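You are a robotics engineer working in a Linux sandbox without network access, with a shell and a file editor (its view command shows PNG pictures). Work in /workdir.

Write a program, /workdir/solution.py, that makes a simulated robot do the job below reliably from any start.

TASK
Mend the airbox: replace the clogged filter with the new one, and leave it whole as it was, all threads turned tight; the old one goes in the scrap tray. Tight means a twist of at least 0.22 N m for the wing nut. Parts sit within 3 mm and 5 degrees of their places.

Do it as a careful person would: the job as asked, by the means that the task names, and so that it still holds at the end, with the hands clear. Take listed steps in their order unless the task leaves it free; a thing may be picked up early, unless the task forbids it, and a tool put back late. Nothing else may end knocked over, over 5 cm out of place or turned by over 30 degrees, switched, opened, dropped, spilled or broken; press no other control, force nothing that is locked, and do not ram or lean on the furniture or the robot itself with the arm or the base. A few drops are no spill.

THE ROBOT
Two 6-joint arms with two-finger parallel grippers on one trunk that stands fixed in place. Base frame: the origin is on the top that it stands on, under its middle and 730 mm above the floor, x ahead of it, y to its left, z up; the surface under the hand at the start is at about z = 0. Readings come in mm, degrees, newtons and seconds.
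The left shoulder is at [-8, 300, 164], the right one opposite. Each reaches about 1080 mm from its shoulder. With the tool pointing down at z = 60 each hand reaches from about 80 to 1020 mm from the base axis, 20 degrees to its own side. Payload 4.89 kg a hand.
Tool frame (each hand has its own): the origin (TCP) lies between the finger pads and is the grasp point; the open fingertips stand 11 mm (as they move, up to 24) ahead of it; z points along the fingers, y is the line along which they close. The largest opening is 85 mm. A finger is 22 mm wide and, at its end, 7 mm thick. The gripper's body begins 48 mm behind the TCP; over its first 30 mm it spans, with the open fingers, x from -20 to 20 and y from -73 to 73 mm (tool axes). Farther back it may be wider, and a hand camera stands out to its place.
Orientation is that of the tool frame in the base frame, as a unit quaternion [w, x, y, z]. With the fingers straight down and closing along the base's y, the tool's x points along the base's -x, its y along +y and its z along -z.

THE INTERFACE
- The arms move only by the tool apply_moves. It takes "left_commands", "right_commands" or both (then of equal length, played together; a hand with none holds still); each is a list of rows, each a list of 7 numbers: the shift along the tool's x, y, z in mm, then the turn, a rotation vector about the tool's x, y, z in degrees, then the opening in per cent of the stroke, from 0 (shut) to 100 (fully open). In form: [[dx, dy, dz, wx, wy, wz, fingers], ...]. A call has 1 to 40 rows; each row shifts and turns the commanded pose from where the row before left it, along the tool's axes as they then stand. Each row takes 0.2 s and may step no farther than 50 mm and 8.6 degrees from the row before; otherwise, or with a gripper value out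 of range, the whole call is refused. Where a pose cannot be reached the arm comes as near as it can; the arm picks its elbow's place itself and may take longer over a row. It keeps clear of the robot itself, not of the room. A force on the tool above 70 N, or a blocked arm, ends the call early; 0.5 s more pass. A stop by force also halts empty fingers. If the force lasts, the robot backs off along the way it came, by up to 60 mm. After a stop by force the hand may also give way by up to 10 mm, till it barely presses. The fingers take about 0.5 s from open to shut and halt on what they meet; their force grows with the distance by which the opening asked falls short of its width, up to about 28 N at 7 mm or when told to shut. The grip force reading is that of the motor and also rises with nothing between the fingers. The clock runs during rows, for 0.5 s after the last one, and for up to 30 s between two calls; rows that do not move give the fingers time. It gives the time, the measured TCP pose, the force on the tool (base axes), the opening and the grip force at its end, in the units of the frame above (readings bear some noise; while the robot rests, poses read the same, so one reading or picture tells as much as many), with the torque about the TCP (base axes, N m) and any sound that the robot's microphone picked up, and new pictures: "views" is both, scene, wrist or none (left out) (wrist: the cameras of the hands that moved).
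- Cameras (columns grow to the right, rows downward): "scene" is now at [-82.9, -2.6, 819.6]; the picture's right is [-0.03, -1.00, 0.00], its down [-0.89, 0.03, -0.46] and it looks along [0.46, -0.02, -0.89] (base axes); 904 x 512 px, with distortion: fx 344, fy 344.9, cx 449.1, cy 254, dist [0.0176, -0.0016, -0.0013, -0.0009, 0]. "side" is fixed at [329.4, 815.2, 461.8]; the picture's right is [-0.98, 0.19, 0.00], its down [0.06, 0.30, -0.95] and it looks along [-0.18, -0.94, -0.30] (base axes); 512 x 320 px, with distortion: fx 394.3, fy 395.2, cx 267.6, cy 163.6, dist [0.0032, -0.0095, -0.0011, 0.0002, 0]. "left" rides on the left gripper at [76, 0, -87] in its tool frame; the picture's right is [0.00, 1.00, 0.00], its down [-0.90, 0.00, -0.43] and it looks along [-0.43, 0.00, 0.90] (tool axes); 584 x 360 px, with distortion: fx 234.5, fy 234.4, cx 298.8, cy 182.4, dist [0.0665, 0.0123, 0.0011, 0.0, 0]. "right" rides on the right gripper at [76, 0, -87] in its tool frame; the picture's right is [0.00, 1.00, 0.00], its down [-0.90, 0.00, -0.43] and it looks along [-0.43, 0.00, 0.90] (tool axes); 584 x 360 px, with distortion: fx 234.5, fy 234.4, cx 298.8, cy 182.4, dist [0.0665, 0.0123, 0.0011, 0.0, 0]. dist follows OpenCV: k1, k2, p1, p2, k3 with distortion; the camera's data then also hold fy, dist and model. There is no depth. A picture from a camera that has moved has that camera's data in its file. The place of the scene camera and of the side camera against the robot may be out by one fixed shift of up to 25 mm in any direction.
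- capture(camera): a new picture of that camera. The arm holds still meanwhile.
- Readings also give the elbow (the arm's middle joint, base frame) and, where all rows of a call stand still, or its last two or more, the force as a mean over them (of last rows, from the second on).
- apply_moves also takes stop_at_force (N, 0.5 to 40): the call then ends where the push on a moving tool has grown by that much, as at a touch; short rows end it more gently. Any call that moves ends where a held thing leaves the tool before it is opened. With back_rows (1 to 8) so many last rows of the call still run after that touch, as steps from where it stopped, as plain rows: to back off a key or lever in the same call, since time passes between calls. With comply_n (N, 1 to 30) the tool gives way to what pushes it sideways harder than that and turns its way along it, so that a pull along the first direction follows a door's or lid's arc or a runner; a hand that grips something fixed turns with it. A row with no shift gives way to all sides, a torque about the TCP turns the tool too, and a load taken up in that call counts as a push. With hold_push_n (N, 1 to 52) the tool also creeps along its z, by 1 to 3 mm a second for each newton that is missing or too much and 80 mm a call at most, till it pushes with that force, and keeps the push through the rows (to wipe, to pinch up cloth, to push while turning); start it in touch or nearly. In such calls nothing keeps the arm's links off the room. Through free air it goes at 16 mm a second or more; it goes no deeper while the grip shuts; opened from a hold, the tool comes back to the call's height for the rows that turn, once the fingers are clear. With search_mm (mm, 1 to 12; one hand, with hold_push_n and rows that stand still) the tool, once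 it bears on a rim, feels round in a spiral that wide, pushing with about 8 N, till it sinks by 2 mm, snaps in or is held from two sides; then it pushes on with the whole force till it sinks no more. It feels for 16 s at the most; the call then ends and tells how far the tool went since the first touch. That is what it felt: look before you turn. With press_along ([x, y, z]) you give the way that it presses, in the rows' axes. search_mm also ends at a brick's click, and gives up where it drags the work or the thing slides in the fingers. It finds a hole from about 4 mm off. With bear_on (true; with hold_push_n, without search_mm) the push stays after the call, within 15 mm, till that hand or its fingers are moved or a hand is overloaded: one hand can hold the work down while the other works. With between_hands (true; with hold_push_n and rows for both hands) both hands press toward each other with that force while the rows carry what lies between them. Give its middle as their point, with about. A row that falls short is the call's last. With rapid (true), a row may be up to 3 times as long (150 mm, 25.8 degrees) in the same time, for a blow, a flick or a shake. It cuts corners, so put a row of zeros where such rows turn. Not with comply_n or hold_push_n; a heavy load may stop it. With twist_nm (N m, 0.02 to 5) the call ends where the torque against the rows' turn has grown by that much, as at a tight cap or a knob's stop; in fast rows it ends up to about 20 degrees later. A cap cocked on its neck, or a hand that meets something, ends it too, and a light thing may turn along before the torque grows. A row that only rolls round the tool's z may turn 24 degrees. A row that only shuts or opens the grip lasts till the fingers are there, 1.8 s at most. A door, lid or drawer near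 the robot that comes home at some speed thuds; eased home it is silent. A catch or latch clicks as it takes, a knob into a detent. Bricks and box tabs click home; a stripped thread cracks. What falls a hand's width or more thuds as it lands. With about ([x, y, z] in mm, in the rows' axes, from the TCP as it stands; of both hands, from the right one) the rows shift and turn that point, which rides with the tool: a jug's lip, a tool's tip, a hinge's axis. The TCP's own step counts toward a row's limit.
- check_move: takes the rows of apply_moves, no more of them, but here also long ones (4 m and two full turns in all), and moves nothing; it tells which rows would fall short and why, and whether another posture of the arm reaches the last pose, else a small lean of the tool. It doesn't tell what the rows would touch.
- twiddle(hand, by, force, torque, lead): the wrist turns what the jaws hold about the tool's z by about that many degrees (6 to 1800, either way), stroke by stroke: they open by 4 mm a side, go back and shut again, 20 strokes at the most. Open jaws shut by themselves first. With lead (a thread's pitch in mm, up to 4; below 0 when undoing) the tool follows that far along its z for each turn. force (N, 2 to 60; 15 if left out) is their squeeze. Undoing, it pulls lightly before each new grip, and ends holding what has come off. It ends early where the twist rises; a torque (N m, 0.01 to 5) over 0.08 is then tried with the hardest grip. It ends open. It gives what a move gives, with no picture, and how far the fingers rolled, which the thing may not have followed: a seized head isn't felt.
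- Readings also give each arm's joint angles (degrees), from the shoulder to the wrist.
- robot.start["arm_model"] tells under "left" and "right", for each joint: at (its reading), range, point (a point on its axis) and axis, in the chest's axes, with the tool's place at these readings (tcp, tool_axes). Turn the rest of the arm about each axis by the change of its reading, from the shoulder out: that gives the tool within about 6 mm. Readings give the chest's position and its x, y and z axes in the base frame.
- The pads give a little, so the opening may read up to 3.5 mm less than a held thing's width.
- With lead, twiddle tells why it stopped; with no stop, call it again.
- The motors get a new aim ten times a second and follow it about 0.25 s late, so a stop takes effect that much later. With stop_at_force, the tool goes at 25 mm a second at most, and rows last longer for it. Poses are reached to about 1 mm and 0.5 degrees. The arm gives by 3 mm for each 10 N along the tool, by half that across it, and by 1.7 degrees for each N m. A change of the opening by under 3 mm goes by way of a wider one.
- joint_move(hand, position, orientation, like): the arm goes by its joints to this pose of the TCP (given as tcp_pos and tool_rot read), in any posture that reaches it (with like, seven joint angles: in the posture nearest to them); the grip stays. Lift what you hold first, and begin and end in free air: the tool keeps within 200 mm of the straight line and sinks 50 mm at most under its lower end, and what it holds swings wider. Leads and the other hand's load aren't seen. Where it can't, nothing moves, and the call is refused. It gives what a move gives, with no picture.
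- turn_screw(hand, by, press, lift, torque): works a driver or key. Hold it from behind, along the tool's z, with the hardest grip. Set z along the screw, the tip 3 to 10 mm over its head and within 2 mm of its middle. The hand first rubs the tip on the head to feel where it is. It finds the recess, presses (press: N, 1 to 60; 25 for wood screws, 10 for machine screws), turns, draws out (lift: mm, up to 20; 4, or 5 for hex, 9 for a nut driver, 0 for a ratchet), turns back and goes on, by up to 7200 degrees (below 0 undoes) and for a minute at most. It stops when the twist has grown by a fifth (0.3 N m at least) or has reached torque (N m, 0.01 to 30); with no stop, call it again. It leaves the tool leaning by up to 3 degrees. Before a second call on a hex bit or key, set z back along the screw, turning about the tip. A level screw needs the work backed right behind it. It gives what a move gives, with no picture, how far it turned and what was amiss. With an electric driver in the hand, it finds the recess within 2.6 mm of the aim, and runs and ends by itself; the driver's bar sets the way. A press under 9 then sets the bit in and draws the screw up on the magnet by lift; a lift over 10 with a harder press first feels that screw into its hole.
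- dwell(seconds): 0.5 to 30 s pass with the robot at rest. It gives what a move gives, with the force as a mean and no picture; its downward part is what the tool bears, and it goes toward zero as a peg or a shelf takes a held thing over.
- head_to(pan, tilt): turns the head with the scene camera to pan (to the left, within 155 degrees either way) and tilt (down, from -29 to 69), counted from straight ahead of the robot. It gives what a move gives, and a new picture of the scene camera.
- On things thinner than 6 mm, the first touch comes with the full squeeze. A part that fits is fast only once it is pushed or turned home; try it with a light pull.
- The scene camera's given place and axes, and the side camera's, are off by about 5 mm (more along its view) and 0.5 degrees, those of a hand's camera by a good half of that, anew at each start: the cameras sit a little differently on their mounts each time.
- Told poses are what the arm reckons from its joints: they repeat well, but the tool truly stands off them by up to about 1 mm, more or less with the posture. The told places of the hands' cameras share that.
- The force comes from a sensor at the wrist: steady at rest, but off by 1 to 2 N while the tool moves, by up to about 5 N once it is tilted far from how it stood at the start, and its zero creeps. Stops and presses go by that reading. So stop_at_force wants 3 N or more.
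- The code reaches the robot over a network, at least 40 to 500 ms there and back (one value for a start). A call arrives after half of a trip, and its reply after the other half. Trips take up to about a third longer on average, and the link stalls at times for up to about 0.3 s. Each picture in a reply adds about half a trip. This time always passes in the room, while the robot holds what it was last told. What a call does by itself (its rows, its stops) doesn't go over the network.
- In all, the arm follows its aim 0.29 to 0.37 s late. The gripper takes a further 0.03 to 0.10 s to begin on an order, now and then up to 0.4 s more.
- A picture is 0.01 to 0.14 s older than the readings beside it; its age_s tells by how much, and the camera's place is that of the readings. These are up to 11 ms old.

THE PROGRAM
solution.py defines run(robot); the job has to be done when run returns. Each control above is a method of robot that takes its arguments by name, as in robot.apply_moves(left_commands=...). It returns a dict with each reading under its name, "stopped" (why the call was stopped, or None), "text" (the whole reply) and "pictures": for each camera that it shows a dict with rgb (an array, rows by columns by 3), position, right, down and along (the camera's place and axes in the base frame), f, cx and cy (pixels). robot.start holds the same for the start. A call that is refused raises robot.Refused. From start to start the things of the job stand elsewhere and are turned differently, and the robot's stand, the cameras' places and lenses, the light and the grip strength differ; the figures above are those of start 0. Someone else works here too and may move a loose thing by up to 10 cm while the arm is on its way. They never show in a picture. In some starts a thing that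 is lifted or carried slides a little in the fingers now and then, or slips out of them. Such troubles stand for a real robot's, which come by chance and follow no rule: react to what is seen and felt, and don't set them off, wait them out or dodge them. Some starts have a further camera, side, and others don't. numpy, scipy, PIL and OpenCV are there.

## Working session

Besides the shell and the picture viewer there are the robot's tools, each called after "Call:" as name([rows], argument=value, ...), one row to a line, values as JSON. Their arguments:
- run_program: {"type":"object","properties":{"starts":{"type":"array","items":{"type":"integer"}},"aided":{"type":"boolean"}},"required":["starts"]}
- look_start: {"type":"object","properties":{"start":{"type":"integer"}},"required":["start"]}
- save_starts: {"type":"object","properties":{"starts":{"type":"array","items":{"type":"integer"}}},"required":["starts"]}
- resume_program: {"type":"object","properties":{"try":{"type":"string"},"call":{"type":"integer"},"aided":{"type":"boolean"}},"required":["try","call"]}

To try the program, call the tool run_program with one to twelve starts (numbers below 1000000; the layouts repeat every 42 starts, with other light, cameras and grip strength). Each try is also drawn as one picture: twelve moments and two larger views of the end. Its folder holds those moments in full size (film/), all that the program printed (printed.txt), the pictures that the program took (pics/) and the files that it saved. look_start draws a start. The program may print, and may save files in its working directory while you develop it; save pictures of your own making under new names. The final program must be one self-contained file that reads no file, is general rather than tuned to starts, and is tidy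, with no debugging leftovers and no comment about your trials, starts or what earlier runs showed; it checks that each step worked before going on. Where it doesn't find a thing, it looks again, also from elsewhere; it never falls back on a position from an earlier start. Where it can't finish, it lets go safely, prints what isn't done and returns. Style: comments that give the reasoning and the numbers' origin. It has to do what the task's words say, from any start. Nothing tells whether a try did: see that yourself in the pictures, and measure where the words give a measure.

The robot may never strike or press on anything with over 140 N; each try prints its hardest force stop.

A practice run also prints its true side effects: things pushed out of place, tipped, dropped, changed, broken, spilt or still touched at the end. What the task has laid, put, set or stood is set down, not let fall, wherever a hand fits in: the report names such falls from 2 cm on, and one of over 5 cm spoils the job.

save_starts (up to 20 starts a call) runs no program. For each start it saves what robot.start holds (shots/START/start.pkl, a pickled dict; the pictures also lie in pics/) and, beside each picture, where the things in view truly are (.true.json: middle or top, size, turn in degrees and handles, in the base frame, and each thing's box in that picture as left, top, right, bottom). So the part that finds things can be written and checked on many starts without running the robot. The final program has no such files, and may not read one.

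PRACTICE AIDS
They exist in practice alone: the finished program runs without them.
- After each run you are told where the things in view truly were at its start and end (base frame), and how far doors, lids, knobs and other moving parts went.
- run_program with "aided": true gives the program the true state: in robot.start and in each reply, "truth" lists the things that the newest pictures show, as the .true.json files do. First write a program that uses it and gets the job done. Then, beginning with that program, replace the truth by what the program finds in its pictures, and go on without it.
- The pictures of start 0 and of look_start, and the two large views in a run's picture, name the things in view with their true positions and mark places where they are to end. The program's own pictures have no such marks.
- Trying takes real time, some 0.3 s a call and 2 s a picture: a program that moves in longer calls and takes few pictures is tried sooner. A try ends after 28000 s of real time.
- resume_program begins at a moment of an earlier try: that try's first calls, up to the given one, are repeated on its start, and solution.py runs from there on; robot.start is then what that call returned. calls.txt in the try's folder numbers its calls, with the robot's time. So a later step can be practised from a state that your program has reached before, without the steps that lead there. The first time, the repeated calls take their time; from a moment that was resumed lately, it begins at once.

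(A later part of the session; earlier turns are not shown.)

```bash
cd /workdir; grep -n "wing nut" runs/033_start27/out.txt | cut -c1-230 | sed -n 8,50p
```

```text
94:   546.0 #40 find_again wing nut . False -> (0.99, [195.3  79.3   0. ]/y-60/t0) 
95:   555.5 #40 close_on wing nut ((0, 180), 12.40, 2.50) -> None @[195.1  78.5  27. ]/y120/t180 w12.4 r-13 F[-1.   0.4  1.3] T0.0
96:   558.0 #40 lift wing nut -> None @[195.2  78.4  66.4]/y120/t180 w12.4 r-13 F[-0.7  0.1 -0.4] T0.0
97:   558.0 #40 take wing nut -> None @[195.2  78.4  66.4]/y120/t180 w12.4 r-13 F[-0.7  0.1 -0.4] T0.0
99:   564.9 #40 carry wing nut [ 129.9 -100.2  169. ]/y22/t0 28.00 -> RAISED @[173.7  23.2 224.6]/y-158/t180 w0.0 r78 F[-1.7  0.1  0.4] T0.0
100:   564.9 #40 screw_on wing nut -> RAISED @[173.7  23.2 224.6]/y-158/t180 w0.0 r78 F[-1.7  0.1  0.4] T0.0
101:wing nut: it slipped out of the fingers
102:   569.7 #40 let_go wing nut -> None @[173.6  23.6 279.6]/y-158/t180 w22.0 r78 F[-1.5  0.6 -0.8] T-0.01
103:   579.7 #42 find_fallen wing nut . . [ 129.9 -100.2  195.1] -> (1.03, [179.8  32.1  -0.4]/y20/t2) 
104:   593.1 #44 find_fallen wing nut . . [ 129.9 -100.2  195.1] -> (1.71, [180.1  31.3  -1.6]/y-161/t2) 
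105:   593.1 #44 look_closely wing nut [179.8  32.1  -0.4]/y20/t2 -> True @[181.   31.9  88.3]/y-144/t180 w85.2 r90 F[-0.7  0.   0.1] T0.01
106:   593.1 #44 search wing nut -> None @[181.   31.9  88.3]/y-144/t180 w85.2 r90 F[-0.7  0.   0.1] T0.01
107:   593.1 #44 make_way wing nut -> None @[181.   31.9  88.3]/y-144/t180 w85.2 r90 F[-0.7  0.   0.1] T0.01
108:   596.6 #45 find_again wing nut . False -> (1.00, [179.6  31.1   0. ]/y-162/t0) 
109:   607.1 #46 find_again wing nut . False -> (0.98, [179.2  30.7   0. ]/y-160/t0) 
110:   616.8 #46 close_on wing nut ((0, 180), 12.40, 2.50) -> None @[183.   32.3  27.6]/y-161/t168 w12.4 r65 F[-1.   1.1  1. ] T0.03
111:   619.5 #46 lift wing nut -> None @[182.9  31.6  67.9]/y-161/t168 w12.4 r65 F[-1.   0.5  0. ] T0.02
112:   619.5 #46 take wing nut -> None @[182.9  31.6  67.9]/y-161/t168 w12.4 r65 F[-1.   0.5  0. ] T0.02
113:   619.5 #46 screw_on wing nut -> RAISED @[182.9  31.6  67.9]/y-161/t168 w12.4 r65 F[-1.   0.5  0. ] T0.02
114:wing nut: it needs a better grip
115:   620.9 #46 lift wing nut -> None @[182.4  32.   82.1]/y-161/t168 w12.4 r65 F[-0.6  0.3  0.4] T0.0
116:   632.0 #46 carry wing nut [ 264.9 -261.     0. ]/y0/t0 35.00 -> True @[ 261.9 -261.4   61.7]/y-0/t168 w12.4 r-114 F[-1.3  0.2  0.2] T0.01
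118:   641.1 #46 stand wing nut [ 264.9 -261.     0. ]/y0/t0 -> None @[ 250.9 -261.1   81.5]/y-0/t168 w34.4 r-113 F[-1.3 -0.3 -0.5] T-0.01
119:   641.1 #47 find_again wing nut . False -> (0.67, [ 267.2 -260.3    0. ]/y-2/t0) 
120:   641.1 #47 let_go wing nut -> False @[ 250.9 -261.1   81.5]/y-0/t168 w34.4 r-113 F[-1.3 -0.3 -0.5] T-0.01
121:   641.1 #47 make_way wing nut -> None @[ 250.9 -261.1   81.5]/y-0/t168 w34.4 r-113 F[-1.3 -0.3 -0.5] T-0.01
122:   650.7 #48 find_again wing nut . False -> (0.97, [ 265.8 -260.9    0. ]/y0/t0) 
123:   661.0 #49 find_again wing nut . False -> (0.88, [ 265.2 -261.1   -0. ]/y-0/t0) 
124:   670.8 #49 close_on wing nut ((0, 180), 12.40, 2.50) -> None @[ 264.7 -261.3   28.9]/y180/t168 w12.0 r66 F[-1.5  0.1  1.2] T0.0
125:   673.2 #49 lift wing nut -> None @[ 264.4 -260.9   69. ]/y180/t168 w12.0 r66 F[-1.3  0.3  0.2] T-0.01
126:   673.2 #49 take wing nut -> None @[ 264.4 -260.9   69. ]/y180/t168 w12.0 r66 F[-1.3  0.3  0.2] T-0.01
127:   673.2 #49 screw_on wing nut -> RAISED @[ 264.4 -260.9   69. ]/y180/t168 w12.0 r66 F[-1.3  0.3  0.2] T-0.01
128:wing nut: it needs a better grip
129:   674.7 #49 lift wing nut -> None @[ 264.4 -261.1   83.3]/y180/t168 w12.0 r66 F[-1.3 -0.3  0.3] T0.0
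130:   676.2 #49 carry wing nut [ 264.9 -261.     0. ]/y0/t0 35.00 -> True @[ 264.4 -260.9   64.5]/y180/t168 w12.0 r66 F[-1.8 -0.8  0.7] T0.04
132:   685.7 #49 stand wing nut [ 264.9 -261.     0. ]/y0/t0 -> None @[ 253.3 -261.3   83.2]/y-180/t168 w34.0 r67 F[-1.3 -0.4 -0.4] T0.01
133:   685.7 #50 find_again wing nut . False -> (1.02, [ 266.1 -260.9    0. ]/y-2/t0) 
134:   685.7 #50 let_go wing nut -> False @[ 253.3 -261.3   83.2]/y-180/t168 w34.0 r67 F[-1.3 -0.4 -0.4] T0.01
135:   685.7 #50 make_way wing nut -> None @[ 253.3 -261.3   83.2]/y-180/t168 w34.0 r67 F[-1.3 -0.4 -0.4] T0.01
136:   688.8 #51 find_again wing nut . False -> (1.02, [ 266.2 -261.     0. ]/y-1/t0) 
137:   699.1 #52 find_again wing nut . False -> (0.91, [ 265.5 -261.1    0. ]/y-0/t0) 
138:   708.6 #52 close_on wing nut ((0, 180), 12.40, 2.50) -> None @[ 264.  -262.    27.8]/y180/t168 w12.4 r66 F[-1.6 -0.1  0.3] T0.01
139:   711.2 #52 lift wing nut -> None @[ 263.8 -261.4   70.4]/y180/t168 w12.4 r66 F[-1.5  0.8 -0.5] T-0.03
```

```bash
cd /workdir && grep -A32 "close_on new filter" runs/033_start16/out.txt | cut -c1-330 | head -48; echo ======; grep -B8 -A12 "did not get" runs/033_start23/out.txt | cut -c1-250
```

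```text
   411.0 #20 close_on new filter (., 56.00, 46.00) -> None @[  78.7 -273.9   66.4]/y105/t180 w53.9 r2 F[0.2 0.4 1.6] T-0.01
   413.6 #20 lift new filter -> None @[  78.8 -273.7  105. ]/y105/t180 w53.9 r2 F[ 0.1 -0.2 -1. ] T-0.01
   413.6 #21 in_hand new filter . [-1.   0.  65.8]/y105/t180 -> (0.98, [-1.3 -0.  67. ]/y105/t179) 
   413.6 #21 take new filter -> None @[  78.8 -273.7  105. ]/y105/t180 w53.9 r2 F[ 0.1 -0.2 -1. ] T-0.01
   416.1 #22 in_hand new filter . [-1.3 -0.  67. ]/y105/t179 -> (0.94, [-1.1 -0.  67.3]/y105/t179) 
   421.8 #22 carry new filter [ 130.3 -100.    78. ]/y0/t0 113.00 -> True @[130.  -97.7 258.7]/y105/t180 w53.2 r-8 F[ 0.1 -0.1 -0.9] T0.0
   426.5 #23 in_hand new filter . [-1.1 -0.  67.3]/y105/t179 -> (1.01, [-0.9 -0.  67.3]/y105/t179) 
   stop 445.0 [130.3 -98.7 150.6]/y105/t180 stopped in row 17 (left hand): the force on the tool changed by as much as was asked; the  []
   445.0 #24 in_hand new filter . [-0.9 -0.  67.3]/y105/t179 -> (0.82, [-1.  -0.  67.3]/y105/t179) 
   448.3 #25 in_hand new filter . [-1.  -0.  67.3]/y105/t179 -> (0.98, [-0.8 -0.  67.2]/y105/t178) 
   stop 466.6 [129.9 -98.9 150.5]/y105/t180 stopped in row 16 (left hand): the force on the tool changed by as much as was asked; the  []
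   466.6 #26 in_hand new filter . [-0.8 -0.  67.2]/y105/t178 -> (0.82, [-1.2 -0.  67.3]/y105/t178) 
   470.1 #27 in_hand new filter . [-1.2 -0.  67.3]/y105/t178 -> (0.94, [-0.9 -0.  67.2]/y105/t178) 
   stop 488.3 [129.8 -98.7 150.3]/y105/t180 stopped in row 16 (left hand): the force on the tool changed by as much as was asked; the  []
   488.3 #28 in_hand new filter . [-0.9 -0.  67.2]/y105/t178 -> (0.80, [-1.  -0.  67.1]/y105/t178) 
   491.7 #29 in_hand new filter . [-1.  -0.  67.1]/y105/t178 -> (0.96, [-0.9 -0.  67.2]/y105/t178) 
   stop 510.3 [130.  -98.6 150.5]/y105/t180 stopped in row 16 (left hand): the force on the tool changed by as much as was asked; the  []
   510.3 #30 in_hand new filter . [-0.9 -0.  67.2]/y105/t178 -> (0.83, [-1.4 -0.  67.5]/y105/t178) 
   510.3 #30 fit new filter -> RAISED @[130.  -98.6 150.5]/y105/t180 w53.2 r-8 F[0.1 0.3 0. ] T0.01
new filter: it does not go down on the stud
   516.3 #30 lift new filter -> None @[129.5 -98.2 258.6]/y105/t180 w53.2 r-8 F[ 0.5 -0.2 -1.1] T-0.01
   520.0 #31 in_hand new filter . [-1.4 -0.  67.5]/y105/t178 -> (0.98, [ 2.3 -0.  71. ]/y105/t175) 
   523.3 #31 carry new filter [195.3  78.6   0. ]/y30/t0 35.00 -> True @[194.5  80.8 106.4]/y135/t176 w53.2 r2 F[-0.3 -0.8 -0.9] T0.03
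   523.3 #32 in_hand new filter . [ 2.3 -0.  71. ]/y105/t175 -> (0.94, [ 2.5 -0.  70.8]/y105/t175) 
   stop 530.1 [194.4  81.3  70.1]/y135/t176 stopped in row 21 (left hand): the force on the tool changed by as much as was asked; the  []
   534.3 #32 stand new filter [195.3  78.6   0. ]/y30/t0 -> None @[191.3  83.2 125. ]/y135/t176 w75.2 r2 F[ 0.3 -0.6 -0.7] T0.0
   534.3 #33 find_again new filter . False -> (1.24, [196.   78.3   0. ]/y30/t0) 
   534.3 #33 let_go new filter -> False @[191.3  83.2 125. ]/y135/t176 w75.2 r2 F[ 0.3 -0.6 -0.7] T0.0
   534.3 #33 make_way new filter -> None @[191.3  83.2 125. ]/y135/t176 w75.2 r2 F[ 0.3 -0.6 -0.7] T0.0
   536.7 #34 find_again new filter . False -> (1.20, [196.2  78.8   0. ]/y30/t0) 
   547.5 #35 find_again new filter . False -> (1.17, [195.6  78.6   0. ]/y30/t0) 
   557.5 #35 close_on new filter (., 56.00, 46.00) -> None @[197.   79.4  65.9]/y135/t180 w52.8 r1 F[-0.  -0.6  0. ] T-0.01
   560.3 #35 lift new filter -> None @[196.6  79.9 106.5]/y135/t180 w52.8 r1 F[ 0.  -0.6 -0.9] T0.0
   560.3 #36 in_hand new filter . [-0.5 -0.  66.1]/y105/t180 -> (0.90, [ 0.2 -0.  66.8]/y105/t179) 
   560.3 #36 take new filter -> None @[196.6  79.9 106.5]/y135/t180 w52.8 r1 F[ 0.  -0.6 -0.9] T0.0
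   563.5 #37 in_hand new filter . [ 0.2 -0.  66.8]/y105/t179 -> (1.02, [-0.2 -0.  66.9]/y105/t179) 
   567.5 #37 carry new filter [ 130.3 -100.    78. ]/y0/t0 113.00 -> True @[130.  -98.7 257.7]/y105/t180 w52.8 r-8 F[ 0.3 -0.6 -0.7] T0.0
   572.2 #38 in_hand new filter . [-0.2 -0.  66.9]/y105/t179 -> (1.02, [ 0.3 -0.  66.4]/y105/t178) 
   stop 591.7 [130.3 -99.3 143.9]/y105/t180 stopped in row 21 (left hand): the force on the tool changed by as much as was asked; the  []
   591.7 #39 in_hand new filter . [ 0.3 -0.  66.4]/y105/t178 -> (0.78, [-0.3 -0.  66.4]/y105/t178) 
   596.0 #40 find_again new filter . True -> (1.06, [ 130.  -100.9   76.9]/y0/t0) 
   596.0 #40 fit new filter -> None @[130.  -98.7 198.7]/y105/t180 w75.2 r-8 F[ 0.3 -1.2 -0.7] T0.0
   596.0 #40 make_way cover -> None @[130.  -98.7 198.7]/y105/t180 w75.2 r-8 F[ 0.3 -1.2 -0.7] T0.0
   600.7 #41 find_again cover . False -> (1.25, [307.7  47.7   0. ]/y120/t0) 
   611.5 #42 find_again cover . False -> (1.07, [307.6  47.6   0. ]/y120/t0) 
   621.7 #42 close_on cover (., 38.00, 74.00) -> None @[308.6  47.3  96.9]/y120/t180 w37.1 r-21 F[ 0.1 -0.6  1.9] T0.02
   624.2 #42 lift cover -> None @[308.5  47.5 136.1]/y120/t180 w37.1 r-21 F[ 0.3 -0.3 -1.6] T0.0
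   624.2 #43 in_hand cover . [ 0.6 -0.  96.7]/y-0/t180 -> (0.83, [ 0.4 -0.  97.7]/y-0/t179) 
======
   321.0 #15 carry clogged filter [ 160.7 -232.2    4. ]/y180/t0 44.00 -> True @[ 160.4 -232.5  116. ]/y-30/t180 w55.2 r127 F[ 1.   0.3 -0.2] T0.03
   321.0 #16 in_hand clogged filter . [-0.1  0.  67.5]/y150/t179 -> (0.98, [ 0.3  0.  67.4]/y150/t179) 
   stop 327.9 [ 160.6 -232.6   70.8]/y-30/t180 stopped in row 22 (right hand): the force on the tool changed by as much as was asked; the []
   331.4 #16 stand clogged filter [ 160.7 -232.2    4. ]/y180/t0 -> None @[ 160.4 -232.4  125.4]/y-30/t180 w77.2 r128 F[ 0.6 -0.3 -0.5] T0.0
   331.4 #17 find_again clogged filter . False -> (1.20, [ 161.4 -232.6    4. ]/y180/t0) 
   331.4 #17 make_way new filter -> None @[ 160.4 -232.4  125.4]/y-30/t180 w77.2 r128 F[ 0.6 -0.3 -0.5] T0.0
   stop 335.6 [ 173.7 -230.   173.8]/y-30/t179 stopped in row 4 (right hand): the arm was blocked (upper arm on something outside); the c []
   335.6 #17 take new filter -> RAISED @[ 173.7 -230.   173.8]/y-30/t179 w80.5 r129 F[ 0.6  0.  -0.2] T0.02
new filter: the right arm did not get to [ 52. 213. 121.]
   340.5 #17 let_go new filter -> None @[ 173.8 -229.9  228.9]/y-30/t179 w85.2 r129 F[0.5 0.1 0. ] T0.0
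   351.3 #19 find_fallen new filter . . [169.9  99.9 193.8] -> (0.07, [  77. -364.   66.]/y17/t171) 
   362.3 #21 find_fallen new filter . . [169.9  99.9 193.8] -> (0.16, [ 105.3 -366.    60.7]/y-160/t159) 
   376.0 #23 find_fallen new filter . . [169.9  99.9 193.8] -> (0.00, [91.9 91.  28. ]/y-100/t90) 
   388.6 #25 find_fallen new filter . . [169.9  99.9 193.8] -> (2.08, [ 50.7 211.6  -0.2]/y7/t1) 
   401.9 #27 find_fallen new filter . . [169.9  99.9 193.8] -> (2.12, [ 51.2 213.1  -0.7]/y-32/t0) 
   401.9 #27 look_closely new filter [ 50.7 211.6  -0.2]/y7/t1 -> True @[ 51.1 212.  120.6]/y169/t180 w85.2 r-90 F[ 0.9  0.4 -0.4] T0.03
   401.9 #27 search new filter -> None @[ 51.1 212.  120.6]/y169/t180 w85.2 r-90 F[ 0.9  0.4 -0.4] T0.03
   401.9 #27 make_way new filter -> None @[ 51.1 212.  120.6]/y169/t180 w85.2 r-90 F[ 0.9  0.4 -0.4] T0.03
   408.4 #28 find_again new filter . False -> (1.13, [ 51.2 212.6   0. ]/y90/t0) 
   412.8 #29 find_again new filter . False -> (1.06, [ 51.1 212.7   0. ]/y90/t0) 
   416.4 #29 close_on new filter (., 56.00, 46.00) -> None @[ 50.9 212.9  66.2]/y-105/t180 w53.5 r-4 F[ 0.9 -0.5  2.3] T0.02
```

```bash
cd /workdir && wc -l src/* && cat src/a_head.py src/b_geom.py src/c_arm.py
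```

```text
   39 src/a_head.py
  204 src/b_geom.py
  222 src/c_arm.py
  100 src/d0_shapes.py
   51 src/d_parts.py
  337 src/e_eyes.py
  509 src/f_job.py
 1462 total
"""Change the airbox filter.

The arm on the scrap tray's side does the work; the other one folds out of its way.
Order: wing nut off, cover off, clogged filter into the tray, new filter on, cover on,
wing nut on and tight. Lengths are in mm, angles in degrees, forces in N, all in the
base frame, whose z = 0 is the table top.
"""
import math
from collections import namedtuple
from contextlib import suppress
from itertools import product

import cv2
import numpy as np
from scipy.spatial.transform import Rotation

UP = np.array([0.0, 0.0, 1.0])

# The parts' measured sizes.
SEAT_Z = 78.0                      # floor of the dish on which filter and cover stand
STUD_TOP, PITCH = 169.0, 1.0       # the M6 stud through them
COVER_R, COVER_H = 44.0, 86.0
BOSS_R, BOSS_H = 19.0, 14.0        # the knob on the cover: the cover itself is too wide to grip
FILTER_R, FILTER_H = 28.0, 66.0
HOLE_R = 3.8                       # of the holes in cover and filter
NUT_R, NUT_H, HUB_H = 19.0, 19.0, 10.0
TRAY_SIZE, TRAY_FLOOR = (160.0, 130.0, 30.0), 4.0
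LEAFLET_SIZE, LEAFLET_RUN = (420.0, 193.0, 265.0), 152.0     # its page slopes back by the run
COVER_TOP = SEAT_Z + COVER_H


class Trouble(Exception):
    """A step failed."""


class Slipped(Trouble):
    """The held part left the fingers."""


# ---------------------------------------------------------------------------- geometry

Pose = namedtuple("Pose", "p R")   # a place, and axes as the columns of R


def unit(v):
    return v / np.linalg.norm(v)


def wrap(angle, period=360.0):
    return (angle + period / 2) % period - period / 2


def level(heading):
    """The horizontal unit vector with this heading."""
    return np.array([math.cos(math.radians(heading)), math.sin(math.radians(heading)), 0.0])


def heading_of(v):
    return math.degrees(math.atan2(v[1], v[0]))


def turn(axis, angle):
    return Rotation.from_rotvec(np.asarray(axis, float) * angle, degrees=True).as_matrix()


def angle_between(R, S):
    return math.degrees(math.acos(np.clip((np.sum(R * S) - 1) / 2, -1, 1)))


def eased(count):
    """Steps from 0 (left out) to 1, half as long at the ends and half again as long midway."""
    t = np.arange(1, count + 1) / max(count, 1)
    return t - 0.5 * np.sin(2 * np.pi * t) / (2 * np.pi)


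def at_height(xy, z):
    return np.array([xy[0], xy[1], z], float)


def apart(a, b):
    """Distance as seen from above."""
    return math.hypot(a[0] - b[0], a[1] - b[1])


def pointing_down(yaw, lean=0.0):
    """Tool axes with the camera's side facing `yaw` and the wrist leant that way by `lean`."""
    x = level(yaw)
    R = np.column_stack([x, np.cross(-UP, x), -UP])
    return turn(R[:, 1], -lean) @ R


def compose(a, b):
    return Pose(a.p + a.R @ b.p, a.R @ b.R)


def inverse(pose):
    return Pose(-pose.p @ pose.R, pose.R.T)


def upright(xy, z=0.0, yaw=0.0):
    return Pose(at_height(xy, z), turn(UP, yaw))


def tilt_of(pose):
    """The angle between its z axis and the vertical."""
    return math.degrees(math.acos(np.clip(pose.R[2, 2], -1, 1)))


def raised(pose, dz):
    return Pose(pose.p + dz * UP, pose.R)


def backed_off(pose, distance):
    return Pose(pose.p - distance * pose.R[:, 2], pose.R)


# Obstacles are functions that give the distance of each of some points.

def beyond(excess):
    """Distance from a solid, given how far each point lies outside each pair of its faces."""
    return np.linalg.norm(np.maximum(excess, 0), axis=0) + np.minimum(np.max(excess, axis=0), 0)


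def drum(foot, radius, height):
    def distance(P):
        x, y, z = ((P - foot.p) @ foot.R).T
        return beyond([np.hypot(x, y) - radius, np.abs(z - height / 2) - height / 2])
    return distance


def box(foot, size):
    half = np.array(size) / 2
    return lambda P: beyond((np.abs((P - foot.p) @ foot.R - half * UP) - half).T)


def lectern(foot):
    """The leaflet: a box cut off along its sloping page, which faces its -y."""
    whole, normal = box(foot, LEAFLET_SIZE), unit(np.array([0, -LEAFLET_SIZE[2], LEAFLET_RUN]))
    return lambda P: np.maximum(whole(P), ((P - foot.p) @ foot.R + [0, LEAFLET_SIZE[1] / 2, 0]) @ normal)


def balls(chain):
    return lambda P: (np.linalg.norm(P[:, None] - chain[:, :3], axis=2) - chain[:, 3]).min(axis=1)


def rod(a, b, radius):
    """A capsule as a chain of balls (rows of x, y, z, radius)."""
    count = 2 + int(np.linalg.norm(np.subtract(b, a)) / (0.7 * radius))
    return np.column_stack([np.linspace(a, b, count), np.full(count, radius)])


# The robot's links, from robot.start["arm_model"]; both arms are alike but mirrored.
MIRROR = {"left": -1.0, "right": 1.0}
SHOULDER = {side: np.array([60.0, -420.0 * m, 164.0]) for side, m in MIRROR.items()}
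UPPER_ARM, FOREARM, WRIST_LINK, WRIST_TO_TCP = 425.0, 392.0, 100.0, 242.0
UPPER_ARM_OFFSET, FOREARM_OFFSET, TOOL_OFFSET = 138.0, 7.0, 134.0   # inward of the base axis
ROLL_LIMIT = 171.0                 # the last joint's 175, less a margin
# The head's mast: foot, bracket, pole and head, a little larger than they look.
MAST = np.vstack([rod([0, 0, 0], [0, 0, 50], 55), rod([-70, 0, 105], [45, 0, 105], 32),
                  rod([0, 0, 100], [-160, 0, 720], 28), [[-140, 0, 810, 110]]])

Posture = namedtuple("Posture", "heading inward elbow knuckle wrist roll")


def fingertip(width):
    """How far the tips lead the TCP: 57 mm links swing them from 11 (open) to 24 mm (shut)."""
    return 24.0 - 57.15 + math.sqrt(57.15 ** 2 - (width / 2 - 6.0) ** 2)


def wrist_frame(side, p, axis):
    """The arm's heading, its inward normal and the wrist link's direction for a tool axis."""
    m = MIRROR[side]
    reach = p - WRIST_TO_TCP * axis - SHOULDER[side]
    swing = math.asin(TOOL_OFFSET / max(math.hypot(reach[0], reach[1]), TOOL_OFFSET))
    heading = heading_of(reach) - m * math.degrees(swing)
    inward = level(heading + 90.0 * m)
    return heading, inward, m * np.cross(axis, inward)


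def posture(side, pose):
    """Where the joints are for a tool pose (elbow up, as the arms start); None if out of reach."""
    axis, shoulder = pose.R[:, 2], SHOULDER[side]
    wrist = pose.p - WRIST_TO_TCP * axis
    heading, inward, link = wrist_frame(side, pose.p, axis)
    if apart(wrist, shoulder) < TOOL_OFFSET + 20 or np.linalg.norm(link) < 0.4:
        return None                # next to the base axis' or the wrist's singularity
    link = unit(link)
    knuckle = wrist - WRIST_LINK * link
    out, up = (knuckle - shoulder) @ level(heading), knuckle[2] - shoulder[2]
    span = math.hypot(out, up)
    if not 135.0 < span < 808.0:   # the elbow stays 3 degrees off folded and 17 off straight
        return None
    lift = math.atan2(out, up) - math.acos((UPPER_ARM ** 2 + span ** 2 - FOREARM ** 2) / (2 * UPPER_ARM * span))
    elbow = shoulder + UPPER_ARM * (math.sin(lift) * level(heading) + math.cos(lift) * UP)
    x = pose.R[:, 0]
    roll = math.degrees(math.atan2(np.cross(link, x) @ axis, -link @ x))
    return Posture(heading, inward, elbow, knuckle, wrist, roll)


def rolled_to(side, p, axis, roll):
    """The pose with this tool axis in which the last joint stands at `roll`."""
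    x = turn(-axis, roll) @ -unit(wrist_frame(side, p, axis)[2])
    return Pose(p, np.column_stack([x, np.cross(axis, x), axis]))


def base_balls(side, joints):
    """The arm from its foot to the elbow; the radii are those of its housings."""
    shoulder, n = SHOULDER[side], joints.inward
    return np.vstack([rod(at_height(shoulder, 0), shoulder + 10 * UP, 64), [[*shoulder[:2], 0, 78]],
                      rod(shoulder, shoulder + 150 * n, 64),
                      rod(shoulder + UPPER_ARM_OFFSET * n, joints.elbow + UPPER_ARM_OFFSET * n, 54),
                      rod(joints.elbow + 150 * n, joints.elbow, 64)])


def forearm_balls(joints):
    """The forearm, and the wrist's joints."""
    n = joints.inward
    end = joints.knuckle + (FOREARM_OFFSET - TOOL_OFFSET) * n
    return (rod(joints.elbow + FOREARM_OFFSET * n, end, 45),
            np.vstack([rod(end - 15 * n, joints.knuckle, 45), rod(joints.knuckle, joints.wrist, 45)]))


def hand_balls(width):
    """Wrist, gripper, camera and fingers in the tool frame, at this opening."""
    parts = [rod([0, 0, -WRIST_TO_TCP - 15], [0, 0, -105], 41), rod([50, 0, -115], [84, 0, -100], 29),
             [[0, 0, -72, 24]]]
    tip = fingertip(width)
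    for s in (1, -1):
        y = s * (width / 2 + 4)
        parts += [rod([6, y, tip - 6], [6, y, tip - 35], 6), rod([-6, y, tip - 6], [-6, y, tip - 35], 6),
                  rod([0, y + 8 * s, tip - 42], [0, s * (45 + 0.1 * width), -65], 17)]
    return np.vstack(parts)


def carried(pose, chain):
    """Balls given in the tool frame, in the base frame."""
    return np.column_stack([pose.p + chain[:, :3] @ pose.R.T, chain[:, 3]])


def gap(chain, obstacles):
    return min((obstacle(chain[:, :3]) - chain[:, 3]).min() for obstacle in obstacles)


# ---------------------------------------------------------------------------- moving an arm

STROKE = 85.0                      # the full opening
EMPTY = 1.5                        # the fingers shut farther than this on nothing; a wing is 3.5 thick
CEILING = 450.0                    # at this height the held cover passes over everything on the table
ROOM = 18.0                        # clearance wanted on the way: things are known to about 5 mm
GUARD = 35.0                       # the robot's own guard keeps its links this far apart
ASIDE = [np.zeros(3)] + [size * level(heading) for size in (60, 130) for heading in range(0, 360, 45)]


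class Arm:
    """One arm. The robot adds each row to its commanded pose, so that pose is kept as `aim`."""

    def __init__(self, robot, side):
        self.robot, self.side = robot, side
        self.reply = robot.start
        self.aim = self.pose
        self.opening = min(self.width, STROKE)
        self.load = np.zeros((0, 4))        # what it holds, as balls in the tool frame

    def read(self, name):
        return self.reply[f"{self.side}_{name}"]

    @property
    def pose(self):
        w, x, y, z = self.read("tool_rot")
        return Pose(np.array(self.read("tcp_pos"), float), Rotation.from_quat([x, y, z, w]).as_matrix())

    @property
    def width(self):
        return self.read("grip_width")

    @property
    def force(self):
        return np.array(self.reply.get(f"{self.side}_mean force") or self.read("wrist_force"), float)

    @property
    def twist(self):
        return self.read("moment")[2]

    @property
    def roll(self):
        return -MIRROR[self.side] * self.read("joint angles")[6]

    def commands(self, path):
        percent = min(100.0, 100.0 * self.opening / STROKE)
        rows = [[*(a.R.T @ (b.p - a.p)), *Rotation.from_matrix(a.R.T @ b.R).as_rotvec(degrees=True), percent]
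                for a, b in zip([self.aim, *path], path)]
        return {f"{self.side}_commands": np.round(rows, 4).tolist()}

    def accepts(self, path):
        """Whether the robot's own guard would let the arm through these poses."""
        sample = path[::-math.ceil(len(path) / 40)][::-1]
        return "fall short" not in self.robot.check_move(**self.commands(sample))["text"]

    def follow(self, path, rest=0, **options):
        """Go through the poses, one a row, and rest for some rows. True if nothing stopped it."""
        path = list(path)
        path += [path[-1] if path else self.aim] * rest
        for first in range(0, len(path), 40):
            start, part = self.aim, path[first:first + 40]
            try:
                self.reply = self.robot.apply_moves(**self.commands(part), **options)
            except self.robot.Refused as refusal:
                raise Trouble(f"the robot refused a move: {refusal}") from refusal
            self.aim = part[-1]
            stop = self.reply["stopped"] or ("out of reach" if "out of reach" in self.reply["text"] else "")
            if "row's line" in stop:        # the aim was cut back along the straight way
                way = unit(self.aim.p - start.p + 1e-9)
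                self.aim = Pose(start.p + way * ((self.pose.p - start.p) @ way), self.aim.R)
            elif stop or "hold_push_n" in options:
                self.aim = self.pose
            if "left the tool" in stop or len(self.load) and self.width < EMPTY:
                raise Slipped("it slipped out of the fingers")
            if stop:
                return False
        return True

    def go(self, path, rest=0):
        if not self.follow(path, rest):
            raise Trouble(f"the {self.side} arm did not get to {np.round(path[-1].p)}")

    def line(self, goal, step, spin_step=8.0):
        """Poses on the straight way from the aim to `goal`."""
        start = self.aim
        spin = Rotation.from_matrix(goal.R @ start.R.T).as_rotvec(degrees=True)
        count = math.ceil(max(np.linalg.norm(goal.p - start.p) / step, np.linalg.norm(spin) / spin_step, 1e-6))
        return [Pose(start.p + (goal.p - start.p) * t, turn(spin, t) @ start.R)
                for t in np.arange(1, count + 1) / count]

    def shift(self, goal, step=15.0, rest=0):
        self.go(self.line(goal, step), rest)

    def feel(self, goal, step, force=3.0):
        """Go straight toward `goal` till something is touched. True if it was.

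        The stop comes 0.3 s late and the arm gives 3 mm for 10 N, so each mm of `step`
        adds some 5 N to the touch.
        """
        touched = not self.follow(self.line(goal, step), stop_at_force=force)
        if touched and not self.reply["stopped"]:
            raise Trouble(f"the {self.side} arm cannot reach {np.round(goal.p)}")
        return touched

    def settle(self, goal, within=0.45):
        """Shift to `goal` in free air, and see to it that the tool really gets there."""
        self.shift(goal, rest=1)
        for _ in range(4):
            if (apart(self.pose.p, goal.p) < within and abs(self.pose.p[2] - goal.p[2]) < 1.0
                    and angle_between(self.pose.R, goal.R) < 0.6):
                return
            # The joints stick within 0.7 mm of their aim: step off and come back.
            self.follow([backed_off(goal, 1.5), goal], rest=1)

    def set_fingers(self, opening):
        self.opening = opening
        self.follow([], rest=4)             # they take 0.5 s and may start 0.5 s late

    def spin(self, angle, rise=0.0, step=22.5, rest=0, **options):
        """Roll about the vertical, anticlockwise from above, and rise meanwhile."""
        if rise:
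            step = min(step, 8.5)           # only a pure roll may take 24 degrees a row
        start, count = self.aim, math.ceil(abs(angle) / step)
        return self.follow([Pose(start.p + rise * t * UP, turn(UP, angle * t) @ start.R)
                            for t in np.arange(1, count + 1) / count], rest, **options)

    def as_obstacle(self, pose=None):
        pose = pose or self.aim
        joints = posture(self.side, pose)
        chain = np.vstack([base_balls(self.side, joints), *forearm_balls(joints),
                           carried(pose, hand_balls(self.width))])
        return balls(chain + [0, 0, 0, GUARD - ROOM])

    def clearance(self, pose, obstacles, width=None, load=None):
        """The least gap between the arm at `pose` and the obstacles, the table or itself."""
        joints = posture(self.side, pose)
        if joints is None or abs(joints.roll) > ROLL_LIMIT + 2:
            return -1000.0
        width = max(self.opening, self.width) if width is None else width
        hand = carried(pose, np.vstack([hand_balls(width), self.load if load is None else load]))
        base, (forearm, wrist) = base_balls(self.side, joints), forearm_balls(joints)
        bulky = np.vstack([wrist, hand[hand[:, 3] > 20]])     # only fingers and load may near the table
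        own = gap(np.vstack([wrist, hand]), [balls(base)]) - (GUARD - ROOM)
        return min(gap(np.vstack([base, forearm, wrist, hand]), obstacles), own,
                   (bulky[:, 2] - bulky[:, 3]).min() + ROOM)

    def route(self, goal, obstacles, then=()):
        """Up, across and down, as low and as direct as the obstacles allow; None if no way is free.

        The robot is asked whether it would go that way, and on through the poses in `then`.
        """
        start = self.aim
        # A tight start or goal may be as tight on the way from or to it, but nothing more.
        rooms = [min(ROOM, self.clearance(end, obstacles) - 2) for end in (start, goal)]
        if rooms[1] < 0:
            return None

        def is_clear(path, room):
            return all(self.clearance(pose, obstacles) >= room for pose in path)

        def climb(end, room, height):
            """From one end to the crossing height, after a step aside if something hangs over it."""
            for aside in ASIDE:
                foot, top = Pose(end.p + aside, end.R), Pose(at_height(end.p + aside, max(end.p[2], height)), end.R)
                path = [end] + self.sweep(end, foot) + self.sweep(foot, top)
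                if is_clear(path, room):
                    return path
            return None
        heights = np.arange(min(max(start.p[2], goal.p[2]), CEILING), CEILING + 1, 30.0)
        climbs, refusals = {}, 0
        for height, via in sorted(product(heights, ASIDE), key=lambda way: way[0] + np.linalg.norm(way[1])):
            if height not in climbs:
                climbs[height] = climb(start, rooms[0], height), climb(goal, rooms[1], height)
            up, down = climbs[height]
            across = self.sweep(up[-1], down[-1], via) if up and down else None
            if across is not None and is_clear(across, max(min(rooms), 0)):
                path = up[1:] + across + down[-2::-1] or [goal]
                if self.accepts(path + list(then)):
                    return path
                refusals += 1
                if refusals == 4:
                    break
        return None

    def sweep(self, first, last, bulge=ASIDE[0]):
        """Poses on the way from one pose to another, which may bulge sideways; eased at both ends.

        The last joint's angle is what is blended, so that it never meets its limit.
        """
        length = np.linalg.norm(last.p - first.p) + np.linalg.norm(bulge)
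        if np.allclose(first.R, last.R, atol=1e-6):
            return [Pose(first.p + t * (last.p - first.p) + 4 * t * (1 - t) * bulge, first.R)
                    for t in eased(math.ceil(length / 28.0 - 1e-3))]
        rolls = posture(self.side, first).roll, posture(self.side, last).roll
        count = math.ceil(length / 28.0 + 1e-3)
        while True:
            path = [rolled_to(self.side, first.p + t * (last.p - first.p) + 4 * t * (1 - t) * bulge,
                              unit(first.R[:, 2] + t * (last.R[:, 2] - first.R[:, 2])),
                              rolls[0] + t * (rolls[1] - rolls[0])) for t in eased(count)]
            worst = max(angle_between(a.R, b.R) for a, b in zip([first, *path], path))
            if worst < 8.4:
                return path
            if count > 80:
                return None
            count = math.ceil(count * worst / 8.3)

    def try_travel(self, goal, obstacles, then=()):
        path = self.route(goal, obstacles, then)
        if path:
            self.go(path)
        return bool(path)

    def travel(self, goal, obstacles):
        if not self.try_travel(goal, obstacles):
            raise Trouble(f"the {self.side} arm has no free way to {np.round(goal.p)}")

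    def folded(self, heading):
        """Bolt upright, camera inward: nothing then stands out much farther than the shoulder does."""
        p = SHOULDER[self.side] + 100 * level(heading) + TOOL_OFFSET * level(heading + 90 * MIRROR[self.side])
        return rolled_to(self.side, at_height(p, 725.0), -UP, 0.0)
```

```bash
cd /workdir && cat src/d0_shapes.py src/d_parts.py
```

```text
# ---------------------------------------------------------------------------- what the things look like

def loft(loops, colours, step):
    """Skin closed loops of points, from the underside's middle outward and upward.

    Gives faces (middle, normal times area, colour) and edges (middle, span, and for each
    of the two faces that meet there its number).
    """
    rings, bands = [loops[0]], []
    for first, last, colour in zip(loops, loops[1:], colours):
        count = math.ceil(np.linalg.norm(last - first, axis=1).max() / step)
        rings += list(np.linspace(first, last, count + 1)[1:])
        bands += [colour] * count
    a = np.array(rings)
    b = np.roll(a, -1, axis=1)
    number = np.arange(a[1:, :, 0].size).reshape(a[1:, :, 0].shape)
    faces = ((a[:-1] + a[1:] + b[:-1] + b[1:]) / 4, np.cross(b[1:] - a[:-1], a[1:] - b[:-1]) / 2)
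    round_it = ((a + b)[1:-1] / 2, (b - a)[1:-1], np.stack([number[:-1], number[1:]], -1))
    along_it = ((b[:-1] + b[1:]) / 2, b[1:] - b[:-1], np.stack([number, np.roll(number, -1, axis=1)], -1))
    return (*(x.reshape(-1, 3) for x in faces), np.repeat(bands, a.shape[1]),
            *(np.vstack([x.reshape(-1, x.shape[-1]) for x in pair]) for pair in zip(round_it, along_it)))


def lathe(profile, step, sides=48):
    """Loft (radius, z, colour up to the next) round the z axis."""
    circle = np.array([level(360 * k / sides) for k in range(sides)])
    return loft([r * circle + z * UP for r, z, _ in profile], [colour for *_, colour in profile], step)


def slab(outline, across, colour, step):
    """A flat piece with this outline, anticlockwise round `across`, which is its thickness."""
    corners = np.array(outline, float)
    rim = np.vstack([np.linspace(a, b, math.ceil(np.linalg.norm(b - a) / step), endpoint=False)
                     for a, b in zip(corners, np.roll(corners, -1, axis=0))])
    core, half = np.broadcast_to(rim.mean(axis=0), rim.shape), np.array(across) / 2
    return loft([core - half, rim - half, rim + half, core + half], [colour] * 3, step)


class Shape:
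    """A surface to compare with pictures. The first piece's colour is the one it is known by."""

    def __init__(self, *pieces):
        offsets = np.cumsum([0] + [len(piece[0]) for piece in pieces])
        middles, areas, colours, self.edges, self.spans = (np.concatenate([piece[k] for piece in pieces])
                                                           for k in range(5))
        pairs = np.vstack([piece[5] + offset for piece, offset in zip(pieces, offsets)])
        size = np.linalg.norm(areas, axis=1)
        normals = areas / size[:, None]
        # Spots spread evenly by area; the golden ratio spreads any first few of them evenly too.
        spots = np.searchsorted(np.cumsum(size), np.arange(0.5, 400) * 0.618034 % 1 * size.sum())
        self.spots, self.normals, self.colours = middles[spots], normals[spots], colours[spots]
        self.flanks, self.edge_colours = normals[pairs], colours[pairs[:, 0]]
        self.crease = ((self.flanks[:, 0] * self.flanks[:, 1]).sum(axis=1) < 0.8) | (np.diff(colours[pairs])[:, 0] != 0)
        self.ridge = (np.diff(middles[pairs], axis=1)[:, 0] * self.flanks[:, 0]).sum(axis=1) < 1e-6
        self.middle = (middles.min(axis=0) + middles.max(axis=0)) / 2
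        self.size = np.ptp(middles, axis=0).max()


RED, ORANGE, YELLOW, BROWN, BLACK, BLUE, PAPER, TABLE, METAL = range(9)


def cover_shape():
    shoulder = [(COVER_R - 8 + 8 * math.cos(a), COVER_H - BOSS_H - 12 + 12 * math.sin(a), RED)
                for a in np.linspace(0, math.pi / 2, 6)]
    return Shape(lathe([(0, 0, RED), (COVER_R - 0.3, 0, RED), *shoulder, (BOSS_R, COVER_H - BOSS_H, RED),
                        (BOSS_R, COVER_H - 0.6, RED), (HOLE_R, COVER_H - 0.3, BLACK), (0, COVER_H, BLACK)], 6))


def filter_shape(caps, pleats):
    r, h, paper = FILTER_R, FILTER_H, FILTER_R - 1.4       # the caps are 7 mm thick; the lower one is a ring
    return Shape(lathe([(0, 0, BLACK), (15, 0, caps), (r, 0, caps), (r, 7, caps), (paper, 9, pleats),
                        (paper, h - 7, caps), (r, h - 7, caps), (r, h, caps), (HOLE_R, h, BLACK), (0, h, BLACK)], 6))


def nut_shape():
    wing = [(6.5, 2.5), (17.6, 11.2), (19, 14.5), (17.8, 17.8), (14.5, 19), (11.2, 17.6), (4.5, 9.5)]
    return Shape(lathe([(0, 0, BLACK), (3.2, 0, METAL), (7, 0, METAL), (6, HUB_H, METAL), (3.2, HUB_H, BLACK),
                        (0, HUB_H, BLACK)], 2.5, 20),
                 *(slab([(s * x, 0, z) for x, z in wing], [0, -3.5 * s, 0], METAL, 2.5) for s in (1, -1)))


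def tray_shape():
    (length, width, height), corner = TRAY_SIZE, 12.0

    def loop(inset, z):
        arcs = [np.array([[sx * (length / 2 - corner), sy * (width / 2 - corner), z] + (corner - inset) * level(h + k)
                          for k in (0, 30, 60, 90)])
                for h, sx, sy in ((0, 1, 1), (90, -1, 1), (180, -1, -1), (270, 1, -1))]
        return np.vstack([piece for arc, following in zip(arcs, arcs[1:] + arcs[:1])
                          for piece in (arc, np.linspace(arc[-1], following[0], 12)[1:-1])])
    floor = loop(5, TRAY_FLOOR)
    return Shape(loft([loop(0, 0), loop(0, height), loop(4, height), floor, floor * UP], [BLUE] * 4, 12))


def leaflet_shape():
    x, y, z = np.array(LEAFLET_SIZE) / [2, 2, 1]
    back = LEAFLET_RUN - y
    return Shape(slab([(-x, -y, 0), (x, -y, 0), (x, back, z), (-x, back, z)], [0, -2.6, 1.5], PAPER, 30))


# ---------------------------------------------------------------------------- the loose parts

PAD = 11.0                         # half a finger's width

# A way to pinch a part: the headings that the hand may have round its axis, the part's
# width there, and how high over its foot the fingertips end.
Pinch = namedtuple("Pinch", "yaws width tip_z")


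class Part:
    """Its frame has the origin under its foot, z along its axis and, for the nut, x along the wings."""

    def __init__(self, name, shape, radius, height, seat_z, roof, pinches, rests):
        self.name, self.shape, self.radius, self.height, self.pinches = name, shape, radius, height, pinches
        # It comes to rest at certain tilts about its x axis, each with yaws that look different.
        self.attitudes = [turn(UP, yaw) @ turn(level(0), tilt) for tilt, yaws in rests for yaw in yaws]
        self.seat_z = seat_z       # of its foot, in the whole airbox
        self.roof = roof           # how far up inside it the stud meets its hole
        self.pose = None           # where it stands; None while it is held or not found

    def obstacle(self):
        return drum(self.pose, self.radius, self.height)

    def outline(self):
        """Balls that fill it, in its own frame."""
        size = min(9.0, self.height / 2)
        return np.array([[*((self.radius - size + 2) * level(h) + z * UP), size]
                         for h in range(0, 360, 45) for z in np.linspace(size, self.height - size, 3)])


def pinch_pose(pinch, yaw, lean):
    """The tool in the part's frame. The more it leans, the more it grips with the pads' low corners."""
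    R = pointing_down(yaw, lean)
    corner = PAD * min(1.0, abs(lean) / 45.0)
    anchor = (pinch.tip_z + (PAD - corner) * abs(math.sin(math.radians(lean)))) * UP
    return Pose(anchor - math.copysign(corner, lean) * R[:, 0] - fingertip(pinch.width) * R[:, 2], R)


def new_parts():
    """Nut, cover, clogged filter and new filter."""
    hub, wing_tips = Pinch((0, 180), 12.4, 2.5), Pinch((90, 270), 2 * NUT_R, 6.0)
    boss = Pinch(range(0, 360, 45), 2 * BOSS_R, COVER_H - BOSS_H + 2)     # square to its facets
    cap = Pinch(range(0, 360, 15), 2 * FILTER_R, FILTER_H - 20)
    rolling = [(0, [0]), (90, range(0, 360, 30)), (180, [0])]
    return (Part("wing nut", nut_shape(), NUT_R, NUT_H, COVER_TOP, 0.0, [hub, wing_tips],
                 [(0, range(0, 180, 20)), (112, range(0, 360, 20))]),
            Part("cover", cover_shape(), COVER_R, COVER_H, SEAT_Z, 78.0, [boss], rolling),
            Part("clogged filter", filter_shape(BROWN, BLACK), FILTER_R, FILTER_H, SEAT_Z, 64.5, [cap], rolling),
            Part("new filter", filter_shape(ORANGE, YELLOW), FILTER_R, FILTER_H, SEAT_Z, 64.5, [cap], rolling))
```

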